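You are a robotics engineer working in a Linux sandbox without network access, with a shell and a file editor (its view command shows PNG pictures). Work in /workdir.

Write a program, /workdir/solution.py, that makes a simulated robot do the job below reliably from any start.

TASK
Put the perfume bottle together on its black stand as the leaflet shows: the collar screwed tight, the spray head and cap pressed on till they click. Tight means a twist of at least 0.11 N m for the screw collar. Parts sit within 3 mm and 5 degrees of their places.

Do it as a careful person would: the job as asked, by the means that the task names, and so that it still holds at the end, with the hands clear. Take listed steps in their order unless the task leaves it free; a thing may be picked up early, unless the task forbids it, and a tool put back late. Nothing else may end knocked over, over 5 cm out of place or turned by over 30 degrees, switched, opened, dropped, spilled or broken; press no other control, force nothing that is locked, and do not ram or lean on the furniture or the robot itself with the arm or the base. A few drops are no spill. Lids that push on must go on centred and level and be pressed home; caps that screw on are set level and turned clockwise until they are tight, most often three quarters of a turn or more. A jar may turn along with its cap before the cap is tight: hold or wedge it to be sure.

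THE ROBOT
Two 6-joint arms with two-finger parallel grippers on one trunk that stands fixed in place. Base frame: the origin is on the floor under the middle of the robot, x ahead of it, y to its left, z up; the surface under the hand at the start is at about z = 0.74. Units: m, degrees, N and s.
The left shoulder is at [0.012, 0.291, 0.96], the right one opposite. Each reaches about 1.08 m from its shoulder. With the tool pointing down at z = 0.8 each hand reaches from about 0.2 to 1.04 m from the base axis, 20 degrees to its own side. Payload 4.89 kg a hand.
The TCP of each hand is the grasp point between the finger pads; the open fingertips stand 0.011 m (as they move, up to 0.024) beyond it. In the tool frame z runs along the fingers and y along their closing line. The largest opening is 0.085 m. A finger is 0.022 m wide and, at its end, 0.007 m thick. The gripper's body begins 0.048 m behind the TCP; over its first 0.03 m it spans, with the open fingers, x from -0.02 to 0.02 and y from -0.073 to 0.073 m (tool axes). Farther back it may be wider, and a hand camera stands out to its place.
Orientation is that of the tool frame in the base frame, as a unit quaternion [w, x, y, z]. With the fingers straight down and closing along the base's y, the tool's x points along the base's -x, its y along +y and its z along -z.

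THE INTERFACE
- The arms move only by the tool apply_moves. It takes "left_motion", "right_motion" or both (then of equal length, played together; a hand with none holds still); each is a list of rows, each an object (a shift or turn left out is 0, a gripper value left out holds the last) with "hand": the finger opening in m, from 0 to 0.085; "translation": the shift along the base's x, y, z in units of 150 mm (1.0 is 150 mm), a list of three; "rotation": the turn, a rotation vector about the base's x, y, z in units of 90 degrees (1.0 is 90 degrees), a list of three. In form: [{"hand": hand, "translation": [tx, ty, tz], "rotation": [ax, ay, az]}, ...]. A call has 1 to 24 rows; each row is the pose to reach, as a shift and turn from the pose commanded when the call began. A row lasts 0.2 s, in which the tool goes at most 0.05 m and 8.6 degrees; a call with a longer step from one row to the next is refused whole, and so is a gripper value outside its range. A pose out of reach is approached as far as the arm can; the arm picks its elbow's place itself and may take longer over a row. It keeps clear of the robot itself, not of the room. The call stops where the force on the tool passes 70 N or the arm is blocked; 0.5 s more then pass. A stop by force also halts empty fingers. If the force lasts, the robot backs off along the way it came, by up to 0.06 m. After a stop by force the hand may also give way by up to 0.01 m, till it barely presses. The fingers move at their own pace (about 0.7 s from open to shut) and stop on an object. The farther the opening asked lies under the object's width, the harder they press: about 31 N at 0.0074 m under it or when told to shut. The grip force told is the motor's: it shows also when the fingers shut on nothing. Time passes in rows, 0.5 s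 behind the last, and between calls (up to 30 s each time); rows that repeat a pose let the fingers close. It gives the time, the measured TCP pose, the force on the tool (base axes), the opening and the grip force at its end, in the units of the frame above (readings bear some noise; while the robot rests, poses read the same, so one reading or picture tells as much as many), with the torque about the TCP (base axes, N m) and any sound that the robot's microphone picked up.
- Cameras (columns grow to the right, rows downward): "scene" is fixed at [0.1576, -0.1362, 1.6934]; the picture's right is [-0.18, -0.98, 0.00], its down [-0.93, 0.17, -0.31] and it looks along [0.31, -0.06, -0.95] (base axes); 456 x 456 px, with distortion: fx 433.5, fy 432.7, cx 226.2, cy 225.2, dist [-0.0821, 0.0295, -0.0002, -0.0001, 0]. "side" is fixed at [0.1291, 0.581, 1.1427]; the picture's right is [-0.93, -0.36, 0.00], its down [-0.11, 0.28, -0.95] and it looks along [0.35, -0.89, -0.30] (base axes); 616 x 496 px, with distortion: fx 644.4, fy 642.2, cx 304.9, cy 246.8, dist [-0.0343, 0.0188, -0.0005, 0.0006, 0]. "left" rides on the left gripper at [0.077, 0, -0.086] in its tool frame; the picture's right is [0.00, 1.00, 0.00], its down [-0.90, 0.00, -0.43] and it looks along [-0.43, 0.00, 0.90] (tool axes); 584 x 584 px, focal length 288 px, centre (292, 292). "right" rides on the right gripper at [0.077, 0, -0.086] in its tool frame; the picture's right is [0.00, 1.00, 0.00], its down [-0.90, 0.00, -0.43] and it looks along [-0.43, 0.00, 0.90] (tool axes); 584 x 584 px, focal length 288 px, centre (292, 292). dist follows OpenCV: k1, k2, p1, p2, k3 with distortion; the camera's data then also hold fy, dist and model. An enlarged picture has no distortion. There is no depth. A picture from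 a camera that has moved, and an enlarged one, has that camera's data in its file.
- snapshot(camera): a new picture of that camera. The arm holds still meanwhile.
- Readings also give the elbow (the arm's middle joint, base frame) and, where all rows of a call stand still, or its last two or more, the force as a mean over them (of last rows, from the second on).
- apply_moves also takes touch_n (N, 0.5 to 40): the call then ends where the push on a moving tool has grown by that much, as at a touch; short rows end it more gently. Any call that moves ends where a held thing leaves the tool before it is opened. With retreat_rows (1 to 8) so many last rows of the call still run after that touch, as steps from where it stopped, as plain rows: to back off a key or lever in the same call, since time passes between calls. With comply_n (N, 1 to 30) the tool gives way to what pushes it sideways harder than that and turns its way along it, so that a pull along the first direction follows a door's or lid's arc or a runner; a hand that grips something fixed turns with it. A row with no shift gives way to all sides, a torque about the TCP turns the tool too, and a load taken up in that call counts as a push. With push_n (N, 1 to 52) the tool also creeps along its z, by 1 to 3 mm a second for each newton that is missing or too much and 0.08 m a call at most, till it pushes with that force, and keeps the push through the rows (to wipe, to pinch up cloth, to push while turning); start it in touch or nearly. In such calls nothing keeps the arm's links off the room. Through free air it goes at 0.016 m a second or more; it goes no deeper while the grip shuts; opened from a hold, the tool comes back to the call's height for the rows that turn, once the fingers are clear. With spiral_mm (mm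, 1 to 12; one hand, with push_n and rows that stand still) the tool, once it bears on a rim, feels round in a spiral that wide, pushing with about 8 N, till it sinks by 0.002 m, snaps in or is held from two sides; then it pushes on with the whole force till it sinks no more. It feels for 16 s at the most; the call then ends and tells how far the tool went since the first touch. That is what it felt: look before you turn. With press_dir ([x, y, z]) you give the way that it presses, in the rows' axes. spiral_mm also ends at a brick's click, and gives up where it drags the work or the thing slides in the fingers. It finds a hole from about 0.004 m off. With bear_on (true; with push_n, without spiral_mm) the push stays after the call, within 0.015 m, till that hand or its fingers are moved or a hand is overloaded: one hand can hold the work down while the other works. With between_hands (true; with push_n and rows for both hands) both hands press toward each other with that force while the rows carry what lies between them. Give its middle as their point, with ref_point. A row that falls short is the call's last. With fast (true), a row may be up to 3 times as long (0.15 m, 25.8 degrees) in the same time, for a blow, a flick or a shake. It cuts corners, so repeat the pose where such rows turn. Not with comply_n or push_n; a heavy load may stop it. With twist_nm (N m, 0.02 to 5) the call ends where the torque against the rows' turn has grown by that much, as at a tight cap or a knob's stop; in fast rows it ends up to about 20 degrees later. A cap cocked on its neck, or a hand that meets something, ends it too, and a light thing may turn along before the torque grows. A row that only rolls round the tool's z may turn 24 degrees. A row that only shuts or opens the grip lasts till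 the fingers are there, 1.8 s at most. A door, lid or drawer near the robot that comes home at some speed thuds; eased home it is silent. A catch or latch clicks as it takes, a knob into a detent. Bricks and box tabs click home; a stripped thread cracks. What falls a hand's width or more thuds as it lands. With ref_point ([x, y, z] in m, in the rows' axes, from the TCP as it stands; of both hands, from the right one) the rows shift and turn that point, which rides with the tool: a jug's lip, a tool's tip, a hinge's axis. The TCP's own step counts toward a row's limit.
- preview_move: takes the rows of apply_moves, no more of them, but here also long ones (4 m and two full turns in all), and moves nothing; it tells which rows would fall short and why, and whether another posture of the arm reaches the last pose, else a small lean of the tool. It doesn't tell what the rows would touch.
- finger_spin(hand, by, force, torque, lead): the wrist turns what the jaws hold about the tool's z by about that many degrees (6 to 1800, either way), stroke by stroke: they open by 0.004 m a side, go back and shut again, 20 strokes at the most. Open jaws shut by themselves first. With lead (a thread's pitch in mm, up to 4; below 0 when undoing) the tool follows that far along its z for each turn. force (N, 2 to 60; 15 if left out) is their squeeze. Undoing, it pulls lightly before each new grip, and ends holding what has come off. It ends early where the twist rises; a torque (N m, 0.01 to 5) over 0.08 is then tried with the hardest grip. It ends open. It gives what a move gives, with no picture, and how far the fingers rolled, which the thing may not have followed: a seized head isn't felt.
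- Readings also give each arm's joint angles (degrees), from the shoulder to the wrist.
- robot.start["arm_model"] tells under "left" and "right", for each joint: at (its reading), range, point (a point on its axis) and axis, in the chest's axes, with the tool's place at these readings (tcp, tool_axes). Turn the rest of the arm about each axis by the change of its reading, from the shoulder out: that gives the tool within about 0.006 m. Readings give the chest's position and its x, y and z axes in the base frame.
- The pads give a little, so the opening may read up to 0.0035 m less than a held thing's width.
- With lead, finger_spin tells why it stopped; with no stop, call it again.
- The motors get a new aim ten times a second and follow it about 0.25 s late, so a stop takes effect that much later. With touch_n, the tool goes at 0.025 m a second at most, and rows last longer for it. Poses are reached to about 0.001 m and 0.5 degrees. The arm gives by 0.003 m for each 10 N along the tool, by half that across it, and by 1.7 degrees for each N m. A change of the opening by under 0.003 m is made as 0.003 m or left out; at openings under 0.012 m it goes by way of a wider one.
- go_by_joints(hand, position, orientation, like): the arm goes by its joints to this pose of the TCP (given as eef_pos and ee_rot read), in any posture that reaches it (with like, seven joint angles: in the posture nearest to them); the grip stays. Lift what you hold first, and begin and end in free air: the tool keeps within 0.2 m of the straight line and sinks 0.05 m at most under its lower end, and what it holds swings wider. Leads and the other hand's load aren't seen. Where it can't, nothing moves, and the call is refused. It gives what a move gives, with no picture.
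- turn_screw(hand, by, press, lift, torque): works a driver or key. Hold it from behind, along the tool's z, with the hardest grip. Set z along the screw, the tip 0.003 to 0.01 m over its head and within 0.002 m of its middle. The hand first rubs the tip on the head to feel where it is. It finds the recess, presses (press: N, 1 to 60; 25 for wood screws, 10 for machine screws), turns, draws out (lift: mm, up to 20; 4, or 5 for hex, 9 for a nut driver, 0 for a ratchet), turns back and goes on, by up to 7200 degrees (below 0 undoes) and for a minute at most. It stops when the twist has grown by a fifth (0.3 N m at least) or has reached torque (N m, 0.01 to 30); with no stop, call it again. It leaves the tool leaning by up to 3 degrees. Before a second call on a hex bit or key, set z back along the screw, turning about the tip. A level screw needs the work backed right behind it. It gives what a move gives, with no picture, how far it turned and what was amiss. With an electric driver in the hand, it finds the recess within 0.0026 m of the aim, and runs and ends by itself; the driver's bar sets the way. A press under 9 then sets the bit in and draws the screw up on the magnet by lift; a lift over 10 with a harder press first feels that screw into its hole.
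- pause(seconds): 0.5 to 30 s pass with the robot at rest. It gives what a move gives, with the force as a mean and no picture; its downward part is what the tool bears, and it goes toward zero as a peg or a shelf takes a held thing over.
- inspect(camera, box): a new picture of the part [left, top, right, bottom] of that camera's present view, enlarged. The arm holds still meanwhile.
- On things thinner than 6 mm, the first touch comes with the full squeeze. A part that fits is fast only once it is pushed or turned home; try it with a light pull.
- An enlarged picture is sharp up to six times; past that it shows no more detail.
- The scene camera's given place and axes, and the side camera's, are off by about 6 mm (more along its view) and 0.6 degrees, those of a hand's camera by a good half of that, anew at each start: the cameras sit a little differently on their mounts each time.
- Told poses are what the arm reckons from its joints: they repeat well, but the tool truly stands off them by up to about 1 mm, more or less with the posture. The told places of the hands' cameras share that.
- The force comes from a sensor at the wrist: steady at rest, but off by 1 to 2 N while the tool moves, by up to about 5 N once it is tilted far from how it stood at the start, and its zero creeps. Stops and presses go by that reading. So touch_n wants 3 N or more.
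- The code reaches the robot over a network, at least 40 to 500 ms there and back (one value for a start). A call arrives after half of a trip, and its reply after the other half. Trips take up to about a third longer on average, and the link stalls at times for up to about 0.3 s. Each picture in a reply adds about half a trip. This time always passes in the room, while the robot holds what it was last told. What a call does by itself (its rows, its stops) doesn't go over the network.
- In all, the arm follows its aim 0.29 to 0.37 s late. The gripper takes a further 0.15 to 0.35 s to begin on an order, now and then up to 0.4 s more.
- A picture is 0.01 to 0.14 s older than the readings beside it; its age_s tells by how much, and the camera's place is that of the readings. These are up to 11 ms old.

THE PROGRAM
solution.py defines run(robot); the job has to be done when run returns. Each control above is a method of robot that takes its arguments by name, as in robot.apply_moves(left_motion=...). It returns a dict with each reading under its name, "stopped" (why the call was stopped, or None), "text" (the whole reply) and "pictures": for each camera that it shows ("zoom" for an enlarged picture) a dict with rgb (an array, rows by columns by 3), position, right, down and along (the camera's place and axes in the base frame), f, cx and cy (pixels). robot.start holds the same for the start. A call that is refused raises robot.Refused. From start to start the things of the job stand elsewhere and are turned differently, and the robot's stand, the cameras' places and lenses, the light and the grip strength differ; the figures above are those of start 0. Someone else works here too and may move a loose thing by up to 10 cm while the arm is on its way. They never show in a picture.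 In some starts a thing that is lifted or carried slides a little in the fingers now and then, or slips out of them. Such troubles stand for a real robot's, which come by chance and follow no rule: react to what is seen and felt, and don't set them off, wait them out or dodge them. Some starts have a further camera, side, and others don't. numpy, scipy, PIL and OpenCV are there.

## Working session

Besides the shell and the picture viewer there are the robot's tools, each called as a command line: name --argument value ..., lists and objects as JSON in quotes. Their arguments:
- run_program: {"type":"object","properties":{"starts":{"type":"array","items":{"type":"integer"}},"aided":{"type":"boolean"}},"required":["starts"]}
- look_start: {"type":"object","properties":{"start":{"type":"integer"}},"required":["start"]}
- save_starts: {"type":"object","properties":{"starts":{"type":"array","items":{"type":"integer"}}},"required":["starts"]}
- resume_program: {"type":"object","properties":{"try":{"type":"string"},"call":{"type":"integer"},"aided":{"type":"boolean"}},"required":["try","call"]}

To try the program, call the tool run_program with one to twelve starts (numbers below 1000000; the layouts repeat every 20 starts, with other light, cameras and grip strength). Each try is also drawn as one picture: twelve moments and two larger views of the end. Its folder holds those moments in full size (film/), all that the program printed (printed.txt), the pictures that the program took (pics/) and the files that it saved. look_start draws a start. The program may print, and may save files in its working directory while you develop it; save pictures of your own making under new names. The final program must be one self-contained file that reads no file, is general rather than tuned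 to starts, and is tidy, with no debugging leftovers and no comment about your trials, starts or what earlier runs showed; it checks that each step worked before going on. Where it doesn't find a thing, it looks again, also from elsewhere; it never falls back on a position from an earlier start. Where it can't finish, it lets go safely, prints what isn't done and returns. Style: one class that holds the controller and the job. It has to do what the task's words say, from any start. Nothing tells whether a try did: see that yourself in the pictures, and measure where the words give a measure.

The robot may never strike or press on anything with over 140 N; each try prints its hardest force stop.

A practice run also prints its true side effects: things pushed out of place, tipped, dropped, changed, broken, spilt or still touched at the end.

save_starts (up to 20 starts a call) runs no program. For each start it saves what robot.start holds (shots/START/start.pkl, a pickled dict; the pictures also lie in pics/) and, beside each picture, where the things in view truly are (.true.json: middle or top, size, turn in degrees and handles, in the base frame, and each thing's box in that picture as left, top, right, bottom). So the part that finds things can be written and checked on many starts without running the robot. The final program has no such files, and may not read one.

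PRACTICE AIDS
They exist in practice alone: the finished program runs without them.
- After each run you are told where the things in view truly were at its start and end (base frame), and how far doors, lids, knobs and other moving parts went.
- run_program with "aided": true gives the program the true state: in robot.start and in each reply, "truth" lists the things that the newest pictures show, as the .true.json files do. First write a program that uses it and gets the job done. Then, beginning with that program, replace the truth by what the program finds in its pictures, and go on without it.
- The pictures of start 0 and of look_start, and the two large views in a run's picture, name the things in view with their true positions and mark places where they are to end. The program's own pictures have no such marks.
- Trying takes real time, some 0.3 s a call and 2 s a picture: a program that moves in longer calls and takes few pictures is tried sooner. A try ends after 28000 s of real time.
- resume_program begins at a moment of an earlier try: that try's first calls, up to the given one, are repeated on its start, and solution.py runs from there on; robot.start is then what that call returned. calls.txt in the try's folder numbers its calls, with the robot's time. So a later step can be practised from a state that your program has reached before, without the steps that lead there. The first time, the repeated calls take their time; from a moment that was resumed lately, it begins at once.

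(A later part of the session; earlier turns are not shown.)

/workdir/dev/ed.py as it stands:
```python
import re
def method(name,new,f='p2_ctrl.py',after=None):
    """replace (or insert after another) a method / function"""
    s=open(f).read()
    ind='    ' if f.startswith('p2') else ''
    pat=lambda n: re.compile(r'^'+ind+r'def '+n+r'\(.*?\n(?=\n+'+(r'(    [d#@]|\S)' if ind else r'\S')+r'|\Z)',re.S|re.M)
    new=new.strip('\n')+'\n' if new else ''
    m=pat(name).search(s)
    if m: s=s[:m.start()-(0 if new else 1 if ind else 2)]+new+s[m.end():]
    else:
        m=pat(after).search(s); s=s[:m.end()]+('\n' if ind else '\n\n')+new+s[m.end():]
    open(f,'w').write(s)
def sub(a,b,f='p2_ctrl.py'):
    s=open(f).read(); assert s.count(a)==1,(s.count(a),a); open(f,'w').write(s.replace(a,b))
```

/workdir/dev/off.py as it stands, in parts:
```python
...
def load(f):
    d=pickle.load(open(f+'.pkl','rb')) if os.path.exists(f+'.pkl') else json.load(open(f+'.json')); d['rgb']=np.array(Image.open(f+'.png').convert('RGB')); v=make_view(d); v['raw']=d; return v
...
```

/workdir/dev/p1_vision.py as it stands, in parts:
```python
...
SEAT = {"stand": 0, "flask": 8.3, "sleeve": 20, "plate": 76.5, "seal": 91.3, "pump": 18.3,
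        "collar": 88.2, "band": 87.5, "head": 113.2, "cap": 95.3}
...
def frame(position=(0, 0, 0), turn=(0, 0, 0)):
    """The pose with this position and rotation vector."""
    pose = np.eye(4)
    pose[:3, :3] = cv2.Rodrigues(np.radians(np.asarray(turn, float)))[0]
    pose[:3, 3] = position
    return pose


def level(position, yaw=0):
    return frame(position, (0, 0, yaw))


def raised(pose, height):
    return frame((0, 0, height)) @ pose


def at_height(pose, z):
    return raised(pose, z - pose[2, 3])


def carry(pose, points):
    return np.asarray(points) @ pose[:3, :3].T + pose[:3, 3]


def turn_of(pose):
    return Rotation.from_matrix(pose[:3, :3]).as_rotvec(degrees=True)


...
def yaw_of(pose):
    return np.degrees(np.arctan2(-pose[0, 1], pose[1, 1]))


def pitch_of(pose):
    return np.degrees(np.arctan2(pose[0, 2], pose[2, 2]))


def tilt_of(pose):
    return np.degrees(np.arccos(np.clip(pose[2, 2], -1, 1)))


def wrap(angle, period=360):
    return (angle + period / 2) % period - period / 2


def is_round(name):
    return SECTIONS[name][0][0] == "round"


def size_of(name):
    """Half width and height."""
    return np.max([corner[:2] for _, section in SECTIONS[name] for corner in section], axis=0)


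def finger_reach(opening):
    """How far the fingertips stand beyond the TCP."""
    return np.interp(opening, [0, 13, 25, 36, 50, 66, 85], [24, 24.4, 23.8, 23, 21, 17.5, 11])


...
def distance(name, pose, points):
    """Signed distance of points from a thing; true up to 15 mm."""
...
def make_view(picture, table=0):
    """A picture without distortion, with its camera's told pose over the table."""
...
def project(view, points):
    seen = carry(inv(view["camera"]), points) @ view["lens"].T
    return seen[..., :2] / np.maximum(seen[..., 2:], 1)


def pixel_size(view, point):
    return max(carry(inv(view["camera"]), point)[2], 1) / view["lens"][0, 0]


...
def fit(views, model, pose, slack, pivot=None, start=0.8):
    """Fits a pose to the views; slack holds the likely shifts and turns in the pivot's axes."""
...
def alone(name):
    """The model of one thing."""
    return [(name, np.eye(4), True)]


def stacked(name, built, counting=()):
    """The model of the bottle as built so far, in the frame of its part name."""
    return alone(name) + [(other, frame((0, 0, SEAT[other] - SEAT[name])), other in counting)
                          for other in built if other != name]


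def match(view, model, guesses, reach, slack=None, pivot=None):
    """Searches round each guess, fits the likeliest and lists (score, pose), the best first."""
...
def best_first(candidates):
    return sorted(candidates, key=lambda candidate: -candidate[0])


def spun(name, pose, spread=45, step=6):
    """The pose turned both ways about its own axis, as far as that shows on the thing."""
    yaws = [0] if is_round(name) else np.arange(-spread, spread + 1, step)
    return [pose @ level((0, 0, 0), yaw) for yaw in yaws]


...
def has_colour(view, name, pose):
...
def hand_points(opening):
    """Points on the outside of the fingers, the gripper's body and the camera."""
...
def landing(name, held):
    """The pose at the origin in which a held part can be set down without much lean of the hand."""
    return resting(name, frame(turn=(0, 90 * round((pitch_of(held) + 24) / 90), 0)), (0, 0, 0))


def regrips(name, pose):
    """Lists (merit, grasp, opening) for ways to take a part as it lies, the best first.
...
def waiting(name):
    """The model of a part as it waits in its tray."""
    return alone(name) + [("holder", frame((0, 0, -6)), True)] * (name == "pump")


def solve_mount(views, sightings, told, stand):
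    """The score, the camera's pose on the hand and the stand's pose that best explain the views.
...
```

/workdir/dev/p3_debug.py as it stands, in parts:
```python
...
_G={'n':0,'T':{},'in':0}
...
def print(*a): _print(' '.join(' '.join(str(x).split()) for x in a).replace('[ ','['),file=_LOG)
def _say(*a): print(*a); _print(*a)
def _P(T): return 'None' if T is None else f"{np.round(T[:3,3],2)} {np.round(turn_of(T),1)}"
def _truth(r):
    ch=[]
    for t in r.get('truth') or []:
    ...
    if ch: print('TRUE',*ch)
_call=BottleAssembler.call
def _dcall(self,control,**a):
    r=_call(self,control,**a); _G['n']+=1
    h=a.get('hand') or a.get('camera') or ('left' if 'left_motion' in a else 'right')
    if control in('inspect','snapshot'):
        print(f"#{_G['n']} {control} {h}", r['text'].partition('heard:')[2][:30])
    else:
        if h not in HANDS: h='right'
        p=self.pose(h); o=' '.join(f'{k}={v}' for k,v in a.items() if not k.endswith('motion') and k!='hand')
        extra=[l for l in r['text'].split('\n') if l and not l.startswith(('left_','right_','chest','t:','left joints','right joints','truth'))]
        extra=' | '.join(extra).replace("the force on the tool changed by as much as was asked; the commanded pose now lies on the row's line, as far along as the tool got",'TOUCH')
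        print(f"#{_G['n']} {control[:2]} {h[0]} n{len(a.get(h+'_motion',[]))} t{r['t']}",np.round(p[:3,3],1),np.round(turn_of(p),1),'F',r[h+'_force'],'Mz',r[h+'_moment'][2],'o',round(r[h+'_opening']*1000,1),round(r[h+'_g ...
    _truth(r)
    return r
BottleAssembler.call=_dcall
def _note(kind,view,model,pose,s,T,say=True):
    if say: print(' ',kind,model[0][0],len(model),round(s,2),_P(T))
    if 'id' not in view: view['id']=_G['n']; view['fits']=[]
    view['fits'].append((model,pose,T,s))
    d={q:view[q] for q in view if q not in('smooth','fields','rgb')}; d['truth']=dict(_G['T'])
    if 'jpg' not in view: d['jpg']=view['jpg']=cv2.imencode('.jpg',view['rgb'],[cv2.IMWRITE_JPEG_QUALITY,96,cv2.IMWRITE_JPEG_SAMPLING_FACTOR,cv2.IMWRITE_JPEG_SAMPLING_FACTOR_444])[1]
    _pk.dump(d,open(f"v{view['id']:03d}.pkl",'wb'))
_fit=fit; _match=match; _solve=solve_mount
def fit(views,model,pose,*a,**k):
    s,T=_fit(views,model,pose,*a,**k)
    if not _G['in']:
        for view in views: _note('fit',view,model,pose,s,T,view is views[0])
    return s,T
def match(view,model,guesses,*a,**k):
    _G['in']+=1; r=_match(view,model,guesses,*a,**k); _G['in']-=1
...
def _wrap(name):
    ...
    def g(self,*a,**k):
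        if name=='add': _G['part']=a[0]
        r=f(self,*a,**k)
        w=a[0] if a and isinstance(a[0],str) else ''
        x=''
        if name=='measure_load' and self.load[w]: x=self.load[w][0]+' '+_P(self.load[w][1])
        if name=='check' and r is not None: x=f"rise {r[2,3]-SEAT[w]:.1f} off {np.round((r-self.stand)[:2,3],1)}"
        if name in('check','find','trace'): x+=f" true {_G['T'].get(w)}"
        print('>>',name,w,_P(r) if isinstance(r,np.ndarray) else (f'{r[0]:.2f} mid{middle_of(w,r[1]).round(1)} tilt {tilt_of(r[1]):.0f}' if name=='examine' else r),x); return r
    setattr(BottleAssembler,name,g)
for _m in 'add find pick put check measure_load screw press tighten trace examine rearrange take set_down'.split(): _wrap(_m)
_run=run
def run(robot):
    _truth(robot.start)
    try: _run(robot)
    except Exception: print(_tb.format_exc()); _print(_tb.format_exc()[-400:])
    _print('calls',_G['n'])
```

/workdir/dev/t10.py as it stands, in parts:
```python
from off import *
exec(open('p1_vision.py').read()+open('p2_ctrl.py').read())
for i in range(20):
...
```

```bash
cd /workdir/dev && grep -B1 ">> check plate" /workdir/runs/015_start*/log.txt | grep -A1 -E "plate 4 0\.[45]" | cut -c15-200
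cat > p2_ctrl.py <<'EOF'


HANDS = {"left": 1, "right": -1}
TABLE = 740
THREAD_PITCH = 2
TIGHT = 0.11

# tray: where the part waits; rest: its foot's height there; tips and width: the fingertips'
# height over its foot and its width there; onto: the part that guides it; proud: how far over
# its seat it stops before it is screwed or pressed.
PARTS = {
    "flask": SimpleNamespace(tray="left", rest=4, tips=42, width=34, onto="stand", proud=0),
    "sleeve": SimpleNamespace(tray="left", rest=4, tips=30, width=43, onto="flask", proud=0),
    "plate": SimpleNamespace(tray="right", rest=11, tips=1, width=49.5, onto="flask", proud=0),
    "seal": SimpleNamespace(tray="left", rest=7, tips=6.7, width=16, onto="flask", proud=0),
    "pump": SimpleNamespace(tray="left", rest=10, tips=87.8, width=10, onto="seal", proud=0),
    "collar": SimpleNamespace(tray="right", rest=4, tips=4, width=24.5, onto="pump", proud=6),
    "band": SimpleNamespace(tray="right", rest=4, tips=1, width=35.8, onto="collar", proud=0),
    "head": SimpleNamespace(tray="right", rest=4, tips=1.5, width=13, onto="pump", proud=6),
    "cap": SimpleNamespace(tray="right", rest=4, tips=14, width=34, onto="collar", proud=1),
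}


class BottleAssembler:
    """Works with one hand at a time while the other waits at the side."""

    def __init__(self, robot):
        self.robot = robot
        self.state = robot.start
        self.lens, self.mount = {}, {}
        for hand in HANDS:
            self.switch_to(hand)
            view = make_view(robot.start["pictures"][hand], TABLE)
            self.lens[hand], self.mount[hand] = view["lens"], inv(self.pose()) @ view["camera"]
        self.load = None
        self.clicked = False
        self.middle = None
        self.stand = None
        self.trays = {}
        self.fixtures = {}
        self.waiting = {}
        self.built = ["stand"]

    # Moving

    def switch_to(self, hand):
        self.hand = hand
        self.aim = self.pose()

    def reading(self, name):
        return self.state[f"{self.hand}_{name}"]

    def pose(self):
        w, x, y, z = self.reading("ee_rot")
        turn = Rotation.from_quat([x, y, z, w]) * Rotation.from_quat([0, 1, 0, 0])
        position = np.array(self.reading("eef_pos")) * 1000 - (0, 0, TABLE)
        return frame(position, turn.as_rotvec(degrees=True))

    def opening(self):
        return self.reading("opening") * 1000

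    def holding(self):
        return self.load is not None and self.opening() > 2

    def call(self, control, **arguments):
        reply = getattr(self.robot, control)(**arguments)
        self.state = {**self.state, **reply}
        heard = reply["text"].partition("heard:")[2]
        self.clicked |= "snap" in heard or "click" in heard
        return reply

    def move(self, *targets, opening=None, step=45, **options):
        """Goes through the targets and tells whether it got there without a stop."""
        path = [self.aim]
        for target in targets + targets[-1:] * ("touch_n" not in options):
            start = path[-1]
            change = coordinates(target) - coordinates(start)
            count = int(max(norm(change[:3]) / step, norm(change[3:]) / 7.5)) + 1
            path += [blend(start, target, row / count) for row in range(1, count + 1)]
        for poses in np.array_split(path[1:], (len(path) + 22) // 24):
            start, end = self.aim, poses[-1]
            rows = [{"translation": ((pose - start)[:3, 3] / 150).tolist(),
                     "rotation": (turn_of(pose @ inv(start)) / 90).tolist()} for pose in poses]
            if opening is not None:
                rows[0]["hand"] = min(opening, 85) / 1000
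            reply = self.call("apply_moves", **{self.hand + "_motion": rows}, **options)
            stopped, reached = reply["stopped"] or "out of reach" in reply["text"], self.pose()
            if "push_n" in options:
                self.aim = at_height(reached if stopped else end,
                                     reached[2, 3] - 0.3 * self.reading("force")[2])
            elif stopped and "touch_n" in options:
                line, gone = (end - start)[:3, 3], (reached - start)[:3, 3]
                self.aim = blend(start, end, gone @ line / (line @ line + 1e-9))
            else:
                self.aim = reached if stopped else blend(end, reached, 0.15)
            if stopped:
                return False
        return True

    def grip(self, opening):
        self.call("apply_moves", **{self.hand + "_motion": [{"hand": min(opening, 85) / 1000}]})

    def release(self):
        self.grip(self.opening() + 9)
        self.load = None

    def twist(self, axis, *angles, **options):
        """Turns about an upright axis through these angles, counted from where the hand is."""
        local = frame(-axis[:3, 3]) @ self.aim
        yaws = np.concatenate([np.linspace(start, end, int(abs(end - start) / 7.4) + 2)[1:]
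                               for start, end in zip((0,) + angles, angles)])
        return self.move(*(level(axis[:3, 3], yaw) @ local for yaw in yaws), **options)

    def travel(self, target, opening=None):
        """Goes to the target by way of a height that clears the work."""
        now = self.pose()
        below = norm(self.load[1][:3, 3]) if self.load else 24
        height = max(max(self.top(), 112) + 20 + below, now[2, 3], target[2, 3])
        lift = at_height(now, min(height, now[2, 3] + 12)), at_height(now, height)
        if height > now[2, 3] + 3 and not self.move(*lift):
            return False
        return self.move(at_height(target, height), target, opening=opening)

    def hover(self, name, pose):
        """Takes the open hand to a pose by the part, or as far over it as keeps it clear."""
        while self.room(pose, 85, name) < 5:
            pose = raised(pose, 10)
        self.travel(pose, opening=85)

    def park(self):
        self.travel(level(self.middle + (-50, 440 * HANDS[self.hand], 250)), opening=85)

    def use(self, hand):
        if hand != self.hand:
            self.park()
            self.switch_to(hand)

    def use_hand_for(self, point):
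        """Changes hands if the point is well over on the other side."""
        if HANDS[self.hand] * (point[1] - self.middle[1]) < -110:
            self.use("left" if self.hand == "right" else "right")

    # What is known of the table

    def top(self):
        return max(SEAT[name] + size_of(name)[1] for name in self.built)

    def things(self, apart_from):
        """Lists (name, pose) of the known things."""
        things = [("tray", tray) for tray in self.trays.values()]
        things += [*self.waiting.items(), *self.fixtures.items()]
        things += [(name, raised(self.stand, SEAT[name])) for name in self.built]
        return [thing for thing in things if thing[0] != apart_from]

    def room(self, pose, opening, apart_from):
        """How near a hand at this pose comes to the known things, the trays' floors aside."""
        points = carry(pose, hand_points(opening))
        beside = points.clip((-np.inf, -np.inf, 10))
        return min(distance(name, place, beside if name == "tray" else points).min()
                   for name, place in self.things(apart_from))

    def floor_under(self, point):
        """The point of the table or of a tray's floor below this one."""
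        inside = any(distance("tray", tray, (*point[:2], 2)) < 0 for tray in self.trays.values())
        return np.array((*point[:2], 4 * inside))

    def free_spot(self, apart_from):
        """A place on the table in front of the work that is far from everything."""
        return max((self.middle + (x, y, 0) for x in (-145, -95, -45) for y in (-70, 0, 70)),
                   key=lambda spot: min(norm(spot[:2] - place[:2, 3]) - size_of(name)[0]
                                        for name, place in self.things(apart_from)))

    # Seeing

    def look(self, points, margin):
        """An enlarged view of these points from the hand's camera."""
        camera, lens = self.pose() @ self.mount[self.hand], self.lens[self.hand]
        wide, size = {"camera": camera, "lens": lens}, 2 * lens[0, 2]
        pixels = project(wide, points)
        spare = margin / min(pixel_size(wide, point) for point in points)
        low, high = np.clip((pixels.min(0) - spare, pixels.max(0) + spare), 0, size)
        half = max(40, (high - low).max() / 2)
        centre = np.clip((low + high) / 2, half, size - half)
        box = [int(edge) for edge in (*(centre - half), *(centre + half))]
        view = make_view(self.call("inspect", camera=self.hand, box=box)["pictures"]["zoom"])
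        view.update(camera=self.pose() @ self.mount[self.hand], hand=self.pose(),
                    opening=self.opening(), load=self.load)
        return view

    def look_at(self, name, pose):
        radius, height = size_of(name)
        return self.look(carry(pose, [(0, 0, 0), (0, 0, height)]), 1.4 * radius + 8)

    def overview(self, spot):
        self.hover(None, level(spot + (30, 0, 220)))
        return self.look([spot], 150)

    def survey_table(self):
        """Finds the trays, the stand and the leaflet, moving the hands out of view if need be."""
        pictures = self.robot.start["pictures"]
        for _ in range(3):
            view, scores = make_view(pictures["scene"], TABLE), {}
            for hand, side in HANDS.items():
                guesses = [level((x, side * y - 40, 0), yaw) for x in (400, 720) for y in (170, 490)
                           for yaw in range(-180, 0, 4)]
                scores[hand], self.trays[hand] = match(view, alone("tray"), guesses, 165)[0]
            middle = sum(tray[:3, 3] for tray in self.trays.values()) / 2
            guesses = [level(middle + (x, y, 0), yaw) for x in (-50, 50) for y in (-50, 50)
                       for yaw in range(-45, 45, 5)]
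            scores["stand"], self.stand = match(view, alone("stand"), guesses, 52)[0]
            if min(scores.values()) > 0.48:
                break
            for hand, side in HANDS.items():
                self.switch_to(hand)
                self.move(frame((-30, 110 * side, 0)) @ self.aim)
            pictures = self.call("snapshot", camera="scene")["pictures"]
        else:
            raise RuntimeError("the trays and the stand were not found")
        self.middle = middle
        guesses = [level(middle + (200, 0, 132), yaw) @ frame(turn=(-120, 0, 0))
                   for yaw in range(-130, -49, 2)]
        score, leaflet = match(view, alone("leaflet"), guesses, 200)[0]
        if score > 0.48:
            self.fixtures["leaflet"] = leaflet

    def calibrate(self):
        """Finds how the camera sits on the hand by looking at the stand from several sides."""
        told, free = self.mount[self.hand], (9, 9, 9, 1, 1, 3)
        for _ in range(4):
            views, sightings = [], []
            for turn, ahead, height in ((0, 30, 180), (0, 0, 78), (70, 0, 78), (-70, 0, 78),
                                        (0, 32, 78)):
                target = level(self.stand[:3, 3], turn) @ frame((ahead, 0, height))
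                (self.move if views else self.travel)(target, opening=85)
                reach, spread = (14, 2) if views else (45, 8)
                depth = 20 if len(views) < 3 else 6
                view = self.look(carry(self.stand, [(0, 0, 20)]), 45 + reach)
                ray = carry(self.stand, (0, 0, 19)) - view["camera"][:3, 3]
                guesses = [frame(ray / norm(ray) * farther) @ pose
                           for farther in range(-depth, depth + 1, 2)
                           for pose in spun("stand", self.stand, spread, 2)]
                _, seen = match(view, alone("stand"), guesses, reach, free)[0]
                score, seen = fit([view], alone("stand"), seen, free)
                views.append(view)
                sightings.append(seen)
                agreement, mount, stand = solve_mount(views, sightings, told, self.stand)
                if score < 0.4 or agreement < 0.48:
                    break
                self.mount[self.hand], self.stand = mount, stand
            else:
                return
            self.search_bottle()
        raise RuntimeError(f"the {self.hand} camera could not be checked against the stand")

    def survey(self, outward=0):
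        """Looks down on the hand's tray, or so far outward of it, and notes where the parts wait."""
        spot = self.trays[self.hand][:3, 3] + (0, outward * HANDS[self.hand], 0)
        view = self.overview(spot)
        for spread, reach in () if outward else ((4, 40), (30, 110)):
            guesses = spun("tray", self.trays[self.hand], spread, 2)
            score, tray = match(view, alone("tray"), guesses, reach)[0]
            if score > 0.4:
                self.trays[self.hand] = tray
                break
        for name, part in PARTS.items():
            if part.tray != self.hand or name in self.built:
                continue
            guesses = [guess for x, y in itertools.product(range(-105, 106, 70), repeat=2)
                       for guess in spun(name, level(spot + (x, y, part.rest)))]
            found = [pose for score, pose in match(view, waiting(name), guesses, 36)
                     if score > 0.42 and has_colour(view, name, pose)]
            if found:
                self.waiting[name] = found[0]
            elif name in self.waiting and abs(self.waiting[name][:2, 3] - spot[:2]).max() < 110:
                del self.waiting[name]
        if "pump" in self.waiting:
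            self.fixtures["holder"] = at_height(self.waiting["pump"], 4)
        return view

    def find(self, name):
        """Gives the pose of a waiting part, measured from close by."""
        part = PARTS[name]
        self.use(part.tray)
        for outward in (0, 170, 0):
            overview = self.survey(outward)
            if name not in self.waiting:
                continue
            pose = self.waiting[name]
            grasp, _ = self.plan_grasp(name, pose)
            self.hover(name, at_height(grasp, pose[2, 3] + size_of(name)[1] + 40))
            view = self.look_at(name, pose)
            found = []
            for z in {part.rest, self.floor_under(pose[:3, 3])[2]}:
                score, seen = match(view, waiting(name), spun(name, at_height(pose, z), 3, 3), 8)[0]
                agreement = match(overview, waiting(name), [seen], 0.5)[0][0]
                found.append((score + agreement, score, seen))
            _, score, pose = best_first(found)[0]
            if score > 0.42:
                return pose
            del self.waiting[name]
        return self.trace(name, self.trays[part.tray][:3, 3])

    def trace(self, name, near):
        """Gives the pose of a stray part, however it lies, searching outward from a point."""
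        spots = [self.middle + (x, y, 0) for x in (-110, 50) for y in range(-340, 341, 170)]
        for spot in [near * (1, 1, 0)] + sorted(spots, key=lambda spot: norm(spot - near)):
            self.use_hand_for(spot)
            view = self.overview(spot)
            for point in oddities(view, self.things(name), spot, span_of(name))[:3]:
                score, pose = self.examine(name, self.floor_under(point))
                if score > 0.45:
                    return pose
        raise RuntimeError(f"the {name} was not found")

    def examine(self, name, point):
        """Looks at what may be the part from three sides; gives (score, pose) for how it lies."""
        self.use_hand_for(point)
        views = []
        for yaw, back in ((80, 40), (-80, 40), (0, 10)):
            self.hover(name, level(point, yaw) @ frame((-back, 0, 120)))
            views.append(self.look([point + (0, 0, 10)], span_of(name) + 25))
        return identify(views, name, point)

    def measure_load(self):
        """Sees how the part lies in the fingers and tells whether it is still there."""
        if not self.holding():
            return False
        name, held = self.load
        view = self.look_at(name, self.pose() @ held)
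        pads = view["hand"] @ frame((0, 0, -15))
        slid = [view["hand"] @ raised(held, -slide) for slide in np.arange(0, 14, 0.7)]
        score, pose = match(view, alone(name), slid, 0.3, (0.4, 0.4, 1, 0.5, 2, 0.5), pads)[0]
        steady = fit([view], alone(name), slid[0], (1, 0.5, 0.4, 0.5, 2, 0.5), pads, 1)
        if steady[0] > score - 0.06:
            score, pose = steady
        if score < 0.5:
            tipped = [pads @ frame(turn=(0, tilt, 0)) @ inv(pads) @ guess
                      for tilt in range(-24, 25, 3) for guess in slid[::3]]
            other = match(view, alone(name), tipped, 9, (2, 0.5, 2, 0.5, 3, 0.5), pads)[0]
            if other[0] > score + 0.08:
                score, pose = other
        self.load = name, inv(view["hand"]) @ pose
        return score > 0.3

    def locate_bottle(self, coming=None):
        """Measures the bottle's place, with or without the coming part, and gives the view."""
        models = [stacked("stand", self.built, self.built)]
        top = self.top()
        lowest = np.clip(top - 35, 20, 80)
        if coming:
            foot = SEAT[coming] + PARTS[coming].proud
            models.append(models[0] + [(coming, frame((0, 0, foot)), False)])
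            top = max(top, foot + size_of(coming)[1])
        view = self.look(carry(self.stand, [(0, 0, lowest), (0, 0, top)]), 45 if lowest < 30 else 34)
        score, stand = best_first(match(view, model, spun("stand", self.stand, 12, 2), 8)[0]
                                  for model in models)[0]
        if score < 0.35:
            return None
        self.stand = level(stand[:3, 3], wrap(yaw_of(stand), 90))
        return view

    def search_bottle(self):
        """Looks for the bottle from higher up, round the place where it was last seen."""
        model = stacked("stand", self.built, self.built)
        for shift in ((0, 0, 0), (-80, 0, 0), (0, 90, 0), (0, -90, 0)):
            spot = self.stand[:3, 3] + shift
            self.travel(level(spot + (20, 0, 215 + self.top() / 2)))
            view = self.look([spot, spot + (0, 0, self.top())], 150)
            guesses = [pose for x, y in itertools.product(range(-100, 101, 50), repeat=2)
                       for pose in spun("stand", level(spot + (x, y, 0)), step=4)]
            score, stand = match(view, model, guesses, 26)[0]
            if score > 0.33:
                self.stand = stand
                return
        raise RuntimeError("the stand was not found")

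    def check(self, name):
        """Looks at the bottle and gives the pose of the part on it, or None."""
        above = max(self.top(), SEAT[name] + size_of(name)[1] + 10) + 30
        for back in (30, 10, 45):
            self.travel(self.stand @ frame((-back, 0, above)), opening=85)
            view = self.locate_bottle(name)
            if view is None:
                self.search_bottle()
                continue
            guesses = [raised(self.stand, SEAT[name] + rise) for rise in np.arange(-2, 20, 0.7)]
            score, pose = match(view, stacked(name, self.built), guesses, 0.3,
                                (0.3, 0.5, 2, 1, 1, 2))[0]
            if score > 0.42:
                return pose
        return None

    # Picking up

    def plan_grasp(self, name, pose):
        """The upright hand's pose and opening that leave the most room round the fingers."""
        part = PARTS[name]
        point = carry(pose, (0, 0, part.tips + finger_reach(part.width)))
        yaw = wrap(yaw_of(self.trays[part.tray] if is_round(name) else pose), 90)
        plans = []
        for turn, spare in itertools.product(range(-90, 91, 15 if is_round(name) else 90), (10, 5)):
            grasp, opening = level(point, yaw + turn), part.width + spare
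            room = min(4, self.room(grasp, opening, name))
            plans.append((room + spare / 5 - abs(turn) / 100 - 9 * (abs(yaw + turn) > 110),
                          grasp, opening))
        return best_first(plans)[0][1:]

    def take(self, name, pose, grasp, opening):
        """Goes down round the part and shuts the fingers, unless they meet something first."""
        self.move(grasp, touch_n=5)
        if self.pose()[2, 3] < grasp[2, 3] + 1.5:
            if opening > PARTS[name].width + 6:
                self.grip(opening - 7)
            self.grip(0)
            held = inv(self.pose()) @ pose
            self.load = name, frame(held[:3, 3] * (1, 0, 1), (0, pitch_of(held), 0))
        return self.holding()

    def pick(self, name, pose):
        """Takes an upright part from above and tells whether that worked."""
        grasp, opening = self.plan_grasp(name, pose)
        self.move(at_height(grasp, self.pose()[2, 3]),
                  at_height(grasp, pose[2, 3] + size_of(name)[1] + 30), opening=opening)
        if (self.take(name, pose, grasp, opening) and abs(self.opening() - PARTS[name].width) < 1.6
                and self.measure_load()):
            self.waiting.pop(name, None)
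            self.move(raised(grasp, 90 if name == "pump" else 10), step=10)
            return True
        self.release()
        return False

    def rearrange(self, name, pose):
        """Moves a toppled or hemmed-in part to a free place, turning it towards upright."""
        for _, grasp, opening in regrips(name, pose):
            way = [grasp @ frame((0, 0, back)) for back in (0, 12, 35)]
            if all(self.room(step, opening, name) > 1 for step in way + [raised(way[-1], 40)]):
                break
        else:
            raise RuntimeError(f"the fingers cannot get round the {name}")
        print("REGRIP", name, round(_, 1), _P(grasp), _P(inv(grasp) @ pose))  # dev
        self.waiting.pop(name, None)
        if self.travel(way[-1], opening=opening) and self.take(name, pose, grasp, opening):
            self.set_down()
        else:
            self.release()

    def set_down(self):
        """Sets the held part on a free spot of the table, or an upright pump in its holder."""
        name, held = self.load
        target, spot, approach = landing(name, held), self.free_spot(name), 12
        if name == "pump" and tilt_of(target) < 1:
            spot, approach = self.fixtures["holder"][:3, 3] + (0, 0, 16), 90
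            self.move(raised(self.aim, 30), step=10)
            self.measure_load()
        low = level(spot, 90 * HANDS[self.hand]) @ target @ inv(self.load[1])
        low = raised(low, max(-2, 1 - carry(low, hand_points(self.opening()))[:, 2].min()))
        if self.travel(raised(low, approach)):
            self.move(low, step=3, touch_n=4)
        elif self.holding():
            self.move(at_height(self.aim, 20), step=10, touch_n=4)
        self.release()

    def fetch(self, name, near):
        """Takes the part from its tray or, if it has gone astray, from near a point."""
        for attempt in range(10):
            pose = self.find(name) if near is None else self.trace(name, near)
            if tilt_of(pose) > 7 or self.room(*self.plan_grasp(name, pose), name) < 0:
                self.rearrange(name, pose)
                near = carry(self.pose(), (0, 0, -20))
            elif self.pick(name, pose):
                return
            elif attempt:
                near = pose[:3, 3]
        raise RuntimeError(f"the {name} could not be picked up")

    # Fitting

    def put(self, name):
        """Sets the held part on the bottle, unless it is lost on the way."""
        part, top = PARTS[name], self.top()
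        for _ in range(5):
            self.travel(self.stand @ frame((32, 0, top + 18)) @ inv(self.load[1]))
            if not self.holding():
                return
            view = self.locate_bottle()
            if view is None:
                self.search_bottle()
                continue
            if not self.measure_load():
                continue
            _, guide = fit([view], stacked(part.onto, self.built),
                           raised(self.stand, SEAT[part.onto]), (0.5, 0.5, 0.01, 0.01, 0.01, 1),
                           start=0.5)
            axis = at_height(guide, 0)
            lowest = axis @ inv(self.load[1])
            seat = raised(lowest, SEAT[name] + part.proud)
            if self.move(raised(lowest, top + 15), raised(lowest, top + 8)):
                self.move(raised(seat, -4), step=2, touch_n=6)
            for attempt in range(2):
                gap = self.pose()[2, 3] - seat[2, 3]
                print("GAP", name, round(gap, 1), np.round((self.pose() - seat)[:2, 3], 1))  # dev
                if not self.holding() or gap < 1 and (attempt or name != "head"):
                    return
                swing = 14 if is_round(name) else 1.5
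                self.twist(axis, -swing, swing, 0, push_n=8)
            if self.pose()[2, 3] - seat[2, 3] < np.clip(top - SEAT[name] - part.proud - 3, 1, 9):
                return
            self.move(raised(lowest, top + 8), step=5)
        raise RuntimeError(f"the {name} does not go on")

    def grip_collar(self, collar, yaw):
        """Takes the collar on the neck with the hand turned to this yaw; gives the idle torque."""
        width, foot = PARTS["collar"].width, max(collar[2, 3], SEAT["collar"])
        grasp = level((*collar[:2, 3], foot + 7 + finger_reach(width)), yaw)
        self.move(at_height(grasp, self.pose()[2, 3]), grasp, opening=width + 9, step=8)
        idle = self.reading("moment")[2]
        self.grip(0)
        return idle

    def run_down(self, collar):
        """Turns the collar down its thread, stroke by stroke, until it resists."""
        for stroke in range(10):
            self.grip_collar(raised(collar, -stroke * THREAD_PITCH * 160 / 360), 75)
            free = self.twist(collar, -160, push_n=11, twist_nm=0.08)
            self.release()
            if not free:
                return

    def tighten(self, collar):
        """Twists the collar, pressing down so that the stand stays put; gives the torque held."""
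        idle, torques = self.grip_collar(collar, 60), [0, 0]
        for _ in range(12):
            self.twist(collar, -6, -6, push_n=12)
            torques = sorted(torques + [self.reading("moment")[2] - idle])
            print("torque", round(self.reading("moment")[2] - idle, 2))  # dev
            if torques[-2] > TIGHT + 0.055:
                break
        self.release()
        return torques[-2]

    def screw(self, collar):
        for _ in range(4):
            self.run_down(collar)
            collar = self.check("collar")
            if collar is None:
                break
            if collar[2, 3] > SEAT["collar"] + 2.2:
                # It has caught part of the way down: ease it back before going on.
                self.grip_collar(collar, -75)
                self.twist(collar, 150, push_n=8)
                self.release()
            elif self.tighten(collar) > TIGHT + 0.025:
                return
        raise RuntimeError("the collar could not be screwed tight")

    def press(self, name, pose):
        """Presses the part home with the shut fingers, no harder than it takes to click."""
        for _ in range(3):
            top = level(carry(pose, (0, 0, size_of(name)[1] + finger_reach(0))), yaw_of(self.stand))
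            self.move(raised(top, 12), opening=0)
            self.grip(0)
            self.move(raised(top, -4), step=1.5, touch_n=4)
            for force in (15, 25, 35, 45, 52):
                self.move(*[self.aim] * 5, push_n=force)
                if self.clicked:
                    break
            self.move(raised(top, 10), step=5)
            print("CLICK", name, self.clicked, force)  # dev
            pose = self.check(name)
            if pose is None:
                break
            if self.clicked and pose[2, 3] < SEAT[name] + 2.5:
                return
        raise RuntimeError(f"the {name} did not click home")

    # The job

    def place(self, name):
        """Brings the part onto the bottle and gives its pose there."""
        pose = last_held_at = None
        for _ in range(6):
            if pose is None:
                self.fetch(name, last_held_at)
            if self.load or self.pick(name, pose):
                self.clicked = False
                self.put(name)
                self.release()
            last_held_at = self.pose()[:3, 3]
            pose = self.check(name)
            if pose is not None and pose[2, 3] < SEAT[name] + PARTS[name].proud + 2:
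                return pose
        raise RuntimeError(f"the {name} could not be set in place")

    def assemble(self):
        self.survey_table()
        self.switch_to("left")
        for hand in ("right", "left"):
            self.use(hand)
            self.calibrate()
            self.survey()
        for name in PARTS:
            pose = self.place(name)
            if name == "collar":
                self.screw(pose)
            elif name in ("head", "cap"):
                self.press(name, pose)
            self.built.append(name)

    def withdraw(self):
        """Sets down whatever is still held and takes the hand clear of the work."""
        self.aim = self.pose()
        if self.holding():
            self.set_down()
        self.release()
        if self.middle is not None:
            self.park()

    def work(self):
        for stage in (self.assemble, self.withdraw):
            try:
                stage()
            except (RuntimeError, self.robot.Refused) as trouble:
                print(_tb.format_exc())  # dev
                print(f"Stopped: {trouble}.")
        missing = [name for name in PARTS if name not in self.built]
        if missing:
            print(f"Not done: {', '.join(missing)}.")


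def run(robot):
    BottleAssembler(robot).work()
EOF
cat > /tmp/e.py <<'EOF'
from ed import *
method('blend','''
def coordinates(pose):
    """Position, yaw and the turn that remains, as one vector."""
    return np.r_[pose[:3, 3], yaw_of(pose), turn_of(level((0, 0, 0), -yaw_of(pose)) @ pose)]


def blend(start, end, share):
    """A pose between two. Its yaw never goes by way of a half turn, where the wrist's range ends."""
    mixed = coordinates(start) * (1 - share) + coordinates(end) * share
    return level(mixed[:3], mixed[3]) @ frame(turn=mixed[4:])
''','p1_vision.py')
method('span_of','''
def span_of(name):
    """How far a part reaches from its middle."""
    radius, height = size_of(name)
    return np.hypot(radius * (1 if is_round(name) else 1.4), height / 2)
''','p1_vision.py',after='size_of')
s=open('p3_debug.py').read()
a=s.index("_call=BottleAssembler.call"); b=s.index("def _note")
s=s[:a]+'''_call=BottleAssembler.call
def _dcall(self,control,**a):
    r=_call(self,control,**a); _G['n']+=1; h=self.hand; _G['job']=self
    if control in('inspect','snapshot'):
        print(f"#{_G['n']} {control} {h}", r['text'].partition('heard:')[2][:30])
    else:
        p=self.pose(); o=' '.join(f'{k}={v}' for k,v in a.items() if not k.endswith('motion') and k!='hand')
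        extra=[l for l in r['text'].split('\\n') if l and not l.startswith(('left_','right_','chest','t:','left joints','right joints','truth','stops so far'))]
        extra=' | '.join(extra).replace("the force on the tool changed by as much as was asked; the commanded pose now lies on the row's line, as far along as the tool got",'TOUCH')
        print(f"#{_G['n']} {control[:2]} {h[0]} n{len(a.get(h+'_motion',[]))} t{r['t']}",np.round(p[:3,3],1),np.round(coordinates(p)[[4,5,3]],1),'F',r[h+'_force'],'Mz',r[h+'_moment'][2],'o',round(r[h+'_opening']*1000,1),round(r[h+'_gripper_force']),o,extra[:320])
    _truth(r)
    return r
BottleAssembler.call=_dcall
def _save(view):
    if 'id' not in view: view['id']=_G['n']; view['fits']=[]
    d={q:view[q] for q in view if q not in('smooth','fields','rgb')}; d['truth']=dict(_G['T']); d['part']=_G.get('part')
    if 'job' in _G and _G['job'].middle is not None: d['things']=_G['job'].things(_G.get('part')); d['middle']=_G['job'].middle
    if 'jpg' not in view: d['jpg']=view['jpg']=cv2.imencode('.jpg',view['rgb'],[cv2.IMWRITE_JPEG_QUALITY,96,cv2.IMWRITE_JPEG_SAMPLING_FACTOR,cv2.IMWRITE_JPEG_SAMPLING_FACTOR_444])[1]
    _pk.dump(d,open(f"v{view['id']:03d}.pkl",'wb'))
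_look=BottleAssembler.look
def _dlook(self,*a):
    v=_look(self,*a); v['asked']=a; _save(v); return v
BottleAssembler.look=_dlook
def _note(kind,view,model,pose,s,T,say=True):
    if say: print(' ',kind,model[0][0],len(model),round(s,2),_P(T))
    if 'id' not in view: _save(view)
    view['fits'].append((model,pose,T,s)); _save(view)
'''+s[s.index("_fit=fit;"):]
s=s.replace("if name=='add': _G['part']=a[0]","if name=='place': _G['part']=a[0]\n        _G['in']+=name=='examine'").replace("        w=a[0] if","        _G['in']-=name=='examine'\n        w=a[0] if")
s=s.replace("if name=='measure_load' and self.load[w]: x=self.load[w][0]+' '+_P(self.load[w][1])","if name=='measure_load' and self.load: w=self.hand; x=self.load[0]+' '+_P(self.load[1])").replace("'add find","'place find")
s=s.replace("    _print('calls',_G['n'])","    _print('calls',_G['n'],'built',len(_G['job'].built)-1)")
open('p3_debug.py','w').write(s)
EOF
PYTHONPATH=. python /tmp/e.py
cat > h_scatter.py <<'EOF'

# harness: drops every part and photographs it
def identify(views,name,point): return 0,np.eye(4)
def _scatter(self):
    self.survey_table(); self.switch_to("left")
    for hand in ("right", "left"):
        self.use(hand); self.calibrate(); self.survey()
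    rng=np.random.default_rng(int(abs(self.stand[0,3])*1000))
    for name in 'seal pump sleeve flask head band collar cap plate'.split():
        _G['part']=name
        try: self.fetch(name,None)
        except Exception as e: print('SKIP',name,e); continue
        a=self.pose(); b=self.stand[:3,3]+(0,HANDS[self.hand]*60,0)
        p=a[:3,3]+(b-a[:3,3])*rng.uniform(0,1); p[2]=132-self.load[1][2,3]
        self.travel(level(p,HANDS[self.hand]*rng.uniform(45,110))@frame(turn=(0,rng.uniform(10,85),0))); print('DROP',name); self.grip(self.opening()+12); self.load=None
        self.overview(p*(1,1,0)); t=_G['T'][name]; print('OVER',name,_G['n'],t)
        pt=np.array([t[0],t[1],0.])+rng.normal(0,3,3)
        if abs(pt-self.middle)[0]>200 or t[2]<-5: continue
        self.examine(name,self.floor_under(pt)); print('EXAM',name,_G['n'],_G['T'][name])
        self.built.append(name); self.waiting.pop(name,None)
BottleAssembler.assemble=_scatter
BottleAssembler.top=lambda self:20
BottleAssembler.things=lambda self,a:[t for t in [("tray",t) for t in self.trays.values()]+[*self.waiting.items(),*self.fixtures.items(),('stand',self.stand)] if t[0]!=a]
def _notrace(self,name,near): raise RuntimeError('gone')
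BottleAssembler.trace=_notrace
EOF
./mk dev h_scatter.py
```

```text
015_start6/log.txt- match plate 4 0.42 [535.9 55.83 77.61] [-0.1 0.3 27.1]
015_start6/log.txt:>> check plate [535.9 55.83 77.61] [-0.1 0.3 27.1] rise 1.1 off [-0.2 0.2] true (537, 57, 76, 87, -66, 0)

015_start7/log.txt- match plate 4 0.53 [512.07 24.43 76.19] [-0.4 0.7 -25.9]
015_start7/log.txt:>> check plate [512.07 24.43 76.19] [-0.4 0.7 -25.9] rise -0.3 off [0.4 0.1] true (512, 25, 76, 87, -114, 0)
1253 ../solution.py
```

run_program --starts '[1,2,4,6,9,15]' --aided true

```text
start 1: the program ran to its end; ended at 465 s after 249 calls; force stops 0; side effects: none; picture: runs/018_start1/film.png
truly, at the start (base frame, m): perfume stand middle [0.528, -0.147, 0.75], turned -102.0 degrees; glass flask middle [0.522, 0.105, 0.788], turned -82.0 degrees; lacquer sleeve middle [0.599, 0.117, 0.774], turned -82.0 degrees; square shoulder plate middle [0.562, -0.285, 0.756], turned -87.0 degrees; neck seal middle [0.536, 0.011, 0.752], turned -82.0 degrees; pump with its dip tube middle [0.613, 0.023, 0.801], turned -82.0 degrees; neck band middle [0.453, -0.497, 0.743], turned -150.0 degrees; screw collar middle [0.479, -0.278, 0.754], turned -87.0 degrees; spray head middle [0.482, -0.332, 0.75], turned -87.0 degrees; round perfume cap middle [0.566, -0.371, 0.764], turned -87.0 degrees; trim tray middle [0.524, -0.325, 0.747], turned -87.0 degrees; bottle tray middle [0.566, 0.066, 0.787], turned -82.0 degrees; perfume leaflet middle [0.775, -0.156, 0.873], turned -96.0 degrees; blue lead middle [0.605, -0.752, 0.742]; blue plug middle [0.712, -0.724, 0.745], turned -94.0 degrees
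truly, at the end (base frame, m): 
calls 249 built 8

start 2: the program ran to its end; ended at 434 s after 249 calls; force stops 0; side effects: none; picture: runs/018_start2/film.png
truly, at the start (base frame, m): perfume stand middle [0.579, -0.009, 0.75], turned -94.0 degrees; glass flask middle [0.563, 0.274, 0.788], turned -100.0 degrees; lacquer sleeve middle [0.64, 0.26, 0.774], turned -100.0 degrees; square shoulder plate middle [0.642, -0.129, 0.756], turned -88.0 degrees; neck seal middle [0.546, 0.18, 0.752], turned -100.0 degrees; pump with its dip tube middle [0.623, 0.166, 0.801], turned -100.0 degrees; neck band middle [0.545, -0.326, 0.743], turned -171.0 degrees; screw collar middle [0.56, -0.12, 0.754], turned -88.0 degrees; spray head middle [0.562, -0.175, 0.75], turned -88.0 degrees; round perfume cap middle [0.645, -0.215, 0.764], turned -88.0 degrees; trim tray middle [0.604, -0.169, 0.747], turned -88.0 degrees; bottle tray middle [0.593, 0.223, 0.787], turned -100.0 degrees; perfume leaflet middle [0.815, 0.079, 0.873], turned -87.0 degrees; blue lead middle [0.715, -0.573, 0.742]
truly, at the end (base frame, m): perfume stand middle [0.579, -0.009, 0.75], turned -94.0 degrees; glass flask middle [0.622, 0.227, 0.761], turned 166.0 degrees; lacquer sleeve middle [0.597, 0.054, 0.761], turned -82.0 degrees; square shoulder plate middle [0.591, -0.073, 0.762], turned -147.0 degrees; neck seal middle [0.543, 0.148, 0.751], turned -70.0 degrees; pump with its dip tube middle [0.651, 0.111, 0.757], turned -138.0 degrees; neck band middle [0.577, -0.097, 0.747], turned -89.0 degrees; screw collar middle [0.559, -0.122, 0.754], turned -89.0 degrees; spray head middle [0.607, -0.088, 0.75], turned -110.0 degrees; round perfume cap middle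 [0.603, -0.124, 0.761], turned -9.0 degrees; blue lead middle [0.715, -0.573, 0.742]; trim tray middle [0.604, -0.169, 0.747], turned -88.0 degrees; bottle tray middle [0.593, 0.223, 0.787], turned -100.0 degrees; blue plug middle [0.818, -0.536, 0.745], turned -88.0 degrees; blue plug middle [0.819, -0.604, 0.744], turned -88.0 degrees
calls 249 built 8

start 4: the program ran to its end; ended at 538 s after 258 calls; force stops 0; side effects: none; picture: runs/018_start4/film.png
truly, at the start (base frame, m): perfume stand middle [0.585, -0.083, 0.75], turned -62.0 degrees; glass flask middle [0.53, 0.226, 0.788], turned -82.0 degrees; lacquer sleeve middle [0.607, 0.237, 0.774], turned -82.0 degrees; square shoulder plate middle [0.594, -0.212, 0.756], turned -95.0 degrees; neck seal middle [0.543, 0.132, 0.752], turned -82.0 degrees; pump with its dip tube middle [0.621, 0.143, 0.801], turned -82.0 degrees; neck band middle [0.507, -0.299, 0.747], turned -95.0 degrees; screw collar middle [0.514, -0.194, 0.754], turned -95.0 degrees; spray head middle [0.509, -0.249, 0.75], turned -95.0 degrees; round perfume cap middle [0.588, -0.298, 0.764], turned -95.0 degrees; bottle tray middle [0.574, 0.187, 0.787], turned -82.0 degrees; perfume leaflet middle [0.783, -0.057, 0.873], turned -91.0 degrees; trim tray middle [0.552, -0.247, 0.747], turned -95.0 degrees; purple pyjama top middle [0.935, -0.445, 0.784], its own corners (two of the hem, then the upper outer ends) [[1.029, -0.438, 0.743], [0.924, -0.464, 0.742], [1.016, -0.317, 0.752], [1.003, -0.506, 0.741]], the middle of its top edge [0.825, -0.413, 0.744], 12% lying open; blue plug middle [0.756, -0.628, 0.745], turned -90.0 degrees; lit mirror middle [0.88, -0.634, 0.845], turned -90.0 degrees
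truly, at the end (base frame, m): perfume stand middle [0.501, -0.096, 0.75], turned -97.0 degrees; glass flask middle [0.495, 0.217, 0.77], turned 8.0 degrees; lacquer sleeve middle [0.575, 0.113, 0.773], turned 33.0 degrees; square shoulder plate middle [0.569, -0.193, 0.753], turned 177.0 degrees; neck seal middle [0.505, 0.165, 0.752], turned 107.0 degrees; pump with its dip tube middle [0.57, 0.104, 0.749], turned -67.0 degrees; neck band middle [0.513, -0.199, 0.76], turned -104.0 degrees; screw collar middle [0.512, -0.191, 0.754], turned -111.0 degrees; spray head middle [0.509, -0.137, 0.746], turned 120.0 degrees; round perfume cap middle [0.524, -0.32, 0.761], turned 87.0 degrees; trim tray middle [0.552, -0.247, 0.747], turned -95.0 degrees; bottle tray middle [0.574, 0.187, 0.787], turned -82.0 degrees; blue lead middle [0.651, -0.661, 0.742]; blue plug middle [0.756, -0.628, 0.745], turned -90.0 degrees; blue plug middle [0.754, -0.696, 0.744], turned -90.0 degrees
calls 258 built 8

start 6: the program ran to its end; ended at 429 s after 249 calls; force stops 0; side effects: none; picture: runs/018_start6/film.png
truly, at the start (base frame, m): perfume stand middle [0.536, 0.056, 0.75], turned -66.0 degrees; glass flask middle [0.421, 0.288, 0.788], turned -80.0 degrees; lacquer sleeve middle [0.498, 0.301, 0.774], turned -80.0 degrees; square shoulder plate middle [0.555, -0.098, 0.756], turned -83.0 degrees; neck seal middle [0.437, 0.194, 0.752], turned -80.0 degrees; pump with its dip tube middle [0.514, 0.207, 0.801], turned -80.0 degrees; neck band middle [0.492, -0.303, 0.743], turned 55.0 degrees; screw collar middle [0.472, -0.096, 0.754], turned -83.0 degrees; spray head middle [0.478, -0.15, 0.75], turned -83.0 degrees; round perfume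 cap middle [0.565, -0.183, 0.764], turned -83.0 degrees; perfume leaflet middle [0.709, 0.2, 0.873], turned -84.0 degrees; bottle tray middle [0.466, 0.25, 0.787], turned -80.0 degrees; purple pyjama top middle [0.907, -0.301, 0.784], its own corners (two of the hem, then the upper outer ends) [[1.0, -0.284, 0.743], [0.898, -0.321, 0.742], [0.976, -0.165, 0.752], [0.981, -0.354, 0.741]], the middle of its top edge [0.795, -0.279, 0.744], 12% lying open; trim tray middle [0.519, -0.141, 0.747], turned -83.0 degrees; blue plug middle [0.747, -0.5, 0.745], turned -85.0 degrees; lit mirror middle [0.872, -0.494, 0.845], turned -85.0 degrees
truly, at the end (base frame, m): 
calls 249 built 8

start 9: the program ran to its end; ended at 492 s after 245 calls; force stops 0; side effects: none; picture: runs/018_start9/film.png
truly, at the start (base frame, m): perfume stand middle [0.544, 0.048, 0.75], turned -70.0 degrees; glass flask middle [0.486, 0.254, 0.788], turned -92.0 degrees; lacquer sleeve middle [0.564, 0.251, 0.774], turned -92.0 degrees; square shoulder plate middle [0.54, -0.163, 0.756], turned -97.0 degrees; neck seal middle [0.482, 0.159, 0.752], turned -92.0 degrees; pump with its dip tube middle [0.56, 0.156, 0.801], turned -92.0 degrees; neck band middle [0.448, -0.353, 0.743], turned 8.0 degrees; screw collar middle [0.46, -0.141, 0.754], turned -97.0 degrees; spray head middle [0.453, -0.196, 0.75], turned -97.0 degrees; round perfume cap middle [0.53, -0.248, 0.764], turned -97.0 degrees; bottle tray middle [0.522, 0.207, 0.787], turned -92.0 degrees; trim tray middle [0.496, -0.196, 0.747], turned -97.0 degrees; perfume leaflet middle [0.742, 0.016, 0.873], turned -93.0 degrees; purple pyjama top middle [0.879, -0.401, 0.784], its own corners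 (two of the hem, then the upper outer ends) [[0.973, -0.398, 0.743], [0.868, -0.42, 0.742], [0.967, -0.277, 0.752], [0.945, -0.465, 0.741]], the middle of its top edge [0.771, -0.364, 0.744], 12% lying open; blue plug middle [0.692, -0.575, 0.745], turned -93.0 degrees; lit mirror middle [0.816, -0.588, 0.845], turned -93.0 degrees
truly, at the end (base frame, m): perfume stand middle [0.544, 0.048, 0.75], turned -70.0 degrees; glass flask middle [0.525, 0.226, 0.761], turned -25.0 degrees; lacquer sleeve middle [0.537, 0.366, 0.77], turned 6.0 degrees; square shoulder plate middle [0.532, -0.027, 0.751], turned -135.0 degrees; neck seal middle [0.49, 0.137, 0.749], turned -8.0 degrees; pump with its dip tube middle [0.521, 0.13, 0.749], turned 96.0 degrees; neck band middle [0.516, -0.01, 0.744], turned 41.0 degrees; screw collar middle [0.46, -0.141, 0.754], turned -97.0 degrees; spray head middle [0.451, -0.118, 0.75], turned 2.0 degrees; round perfume cap middle [0.334, -0.054, 0.757], turned 19.0 degrees; blue lead middle [0.586, -0.604, 0.742]; trim tray middle [0.496, -0.196, 0.747], turned -97.0 degrees; bottle tray middle [0.522, 0.207, 0.787], turned -92.0 degrees; blue plug middle [0.692, -0.575, 0.745], turned -93.0 degrees; blue plug middle [0.687, -0.643, 0.744], turned -93.0 degrees; lit mirror middle [0.816, -0.588, 0.845], turned -93.0 degrees
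calls 245 built 7

start 15: the program ran to its end; ended at 588 s after 265 calls; force stops 0; side effects: none; picture: runs/018_start15/film.png
truly, at the start (base frame, m): perfume stand middle [0.585, -0.028, 0.75], turned -119.0 degrees; glass flask middle [0.494, 0.202, 0.788], turned -81.0 degrees; lacquer sleeve middle [0.571, 0.215, 0.774], turned -81.0 degrees; square shoulder plate middle [0.611, -0.194, 0.756], turned -88.0 degrees; neck seal middle [0.509, 0.108, 0.752], turned -81.0 degrees; pump with its dip tube middle [0.586, 0.121, 0.801], turned -81.0 degrees; neck band middle [0.552, -0.39, 0.743], turned -129.0 degrees; screw collar middle [0.529, -0.184, 0.754], turned -88.0 degrees; spray head middle [0.531, -0.239, 0.75], turned -88.0 degrees; round perfume cap middle [0.614, -0.279, 0.764], turned -88.0 degrees; perfume leaflet middle [0.779, 0.068, 0.873], turned -80.0 degrees; bottle tray middle [0.539, 0.164, 0.787], turned -81.0 degrees; trim tray middle [0.573, -0.233, 0.747], turned -88.0 degrees
truly, at the end (base frame, m): 
calls 265 built 9
```

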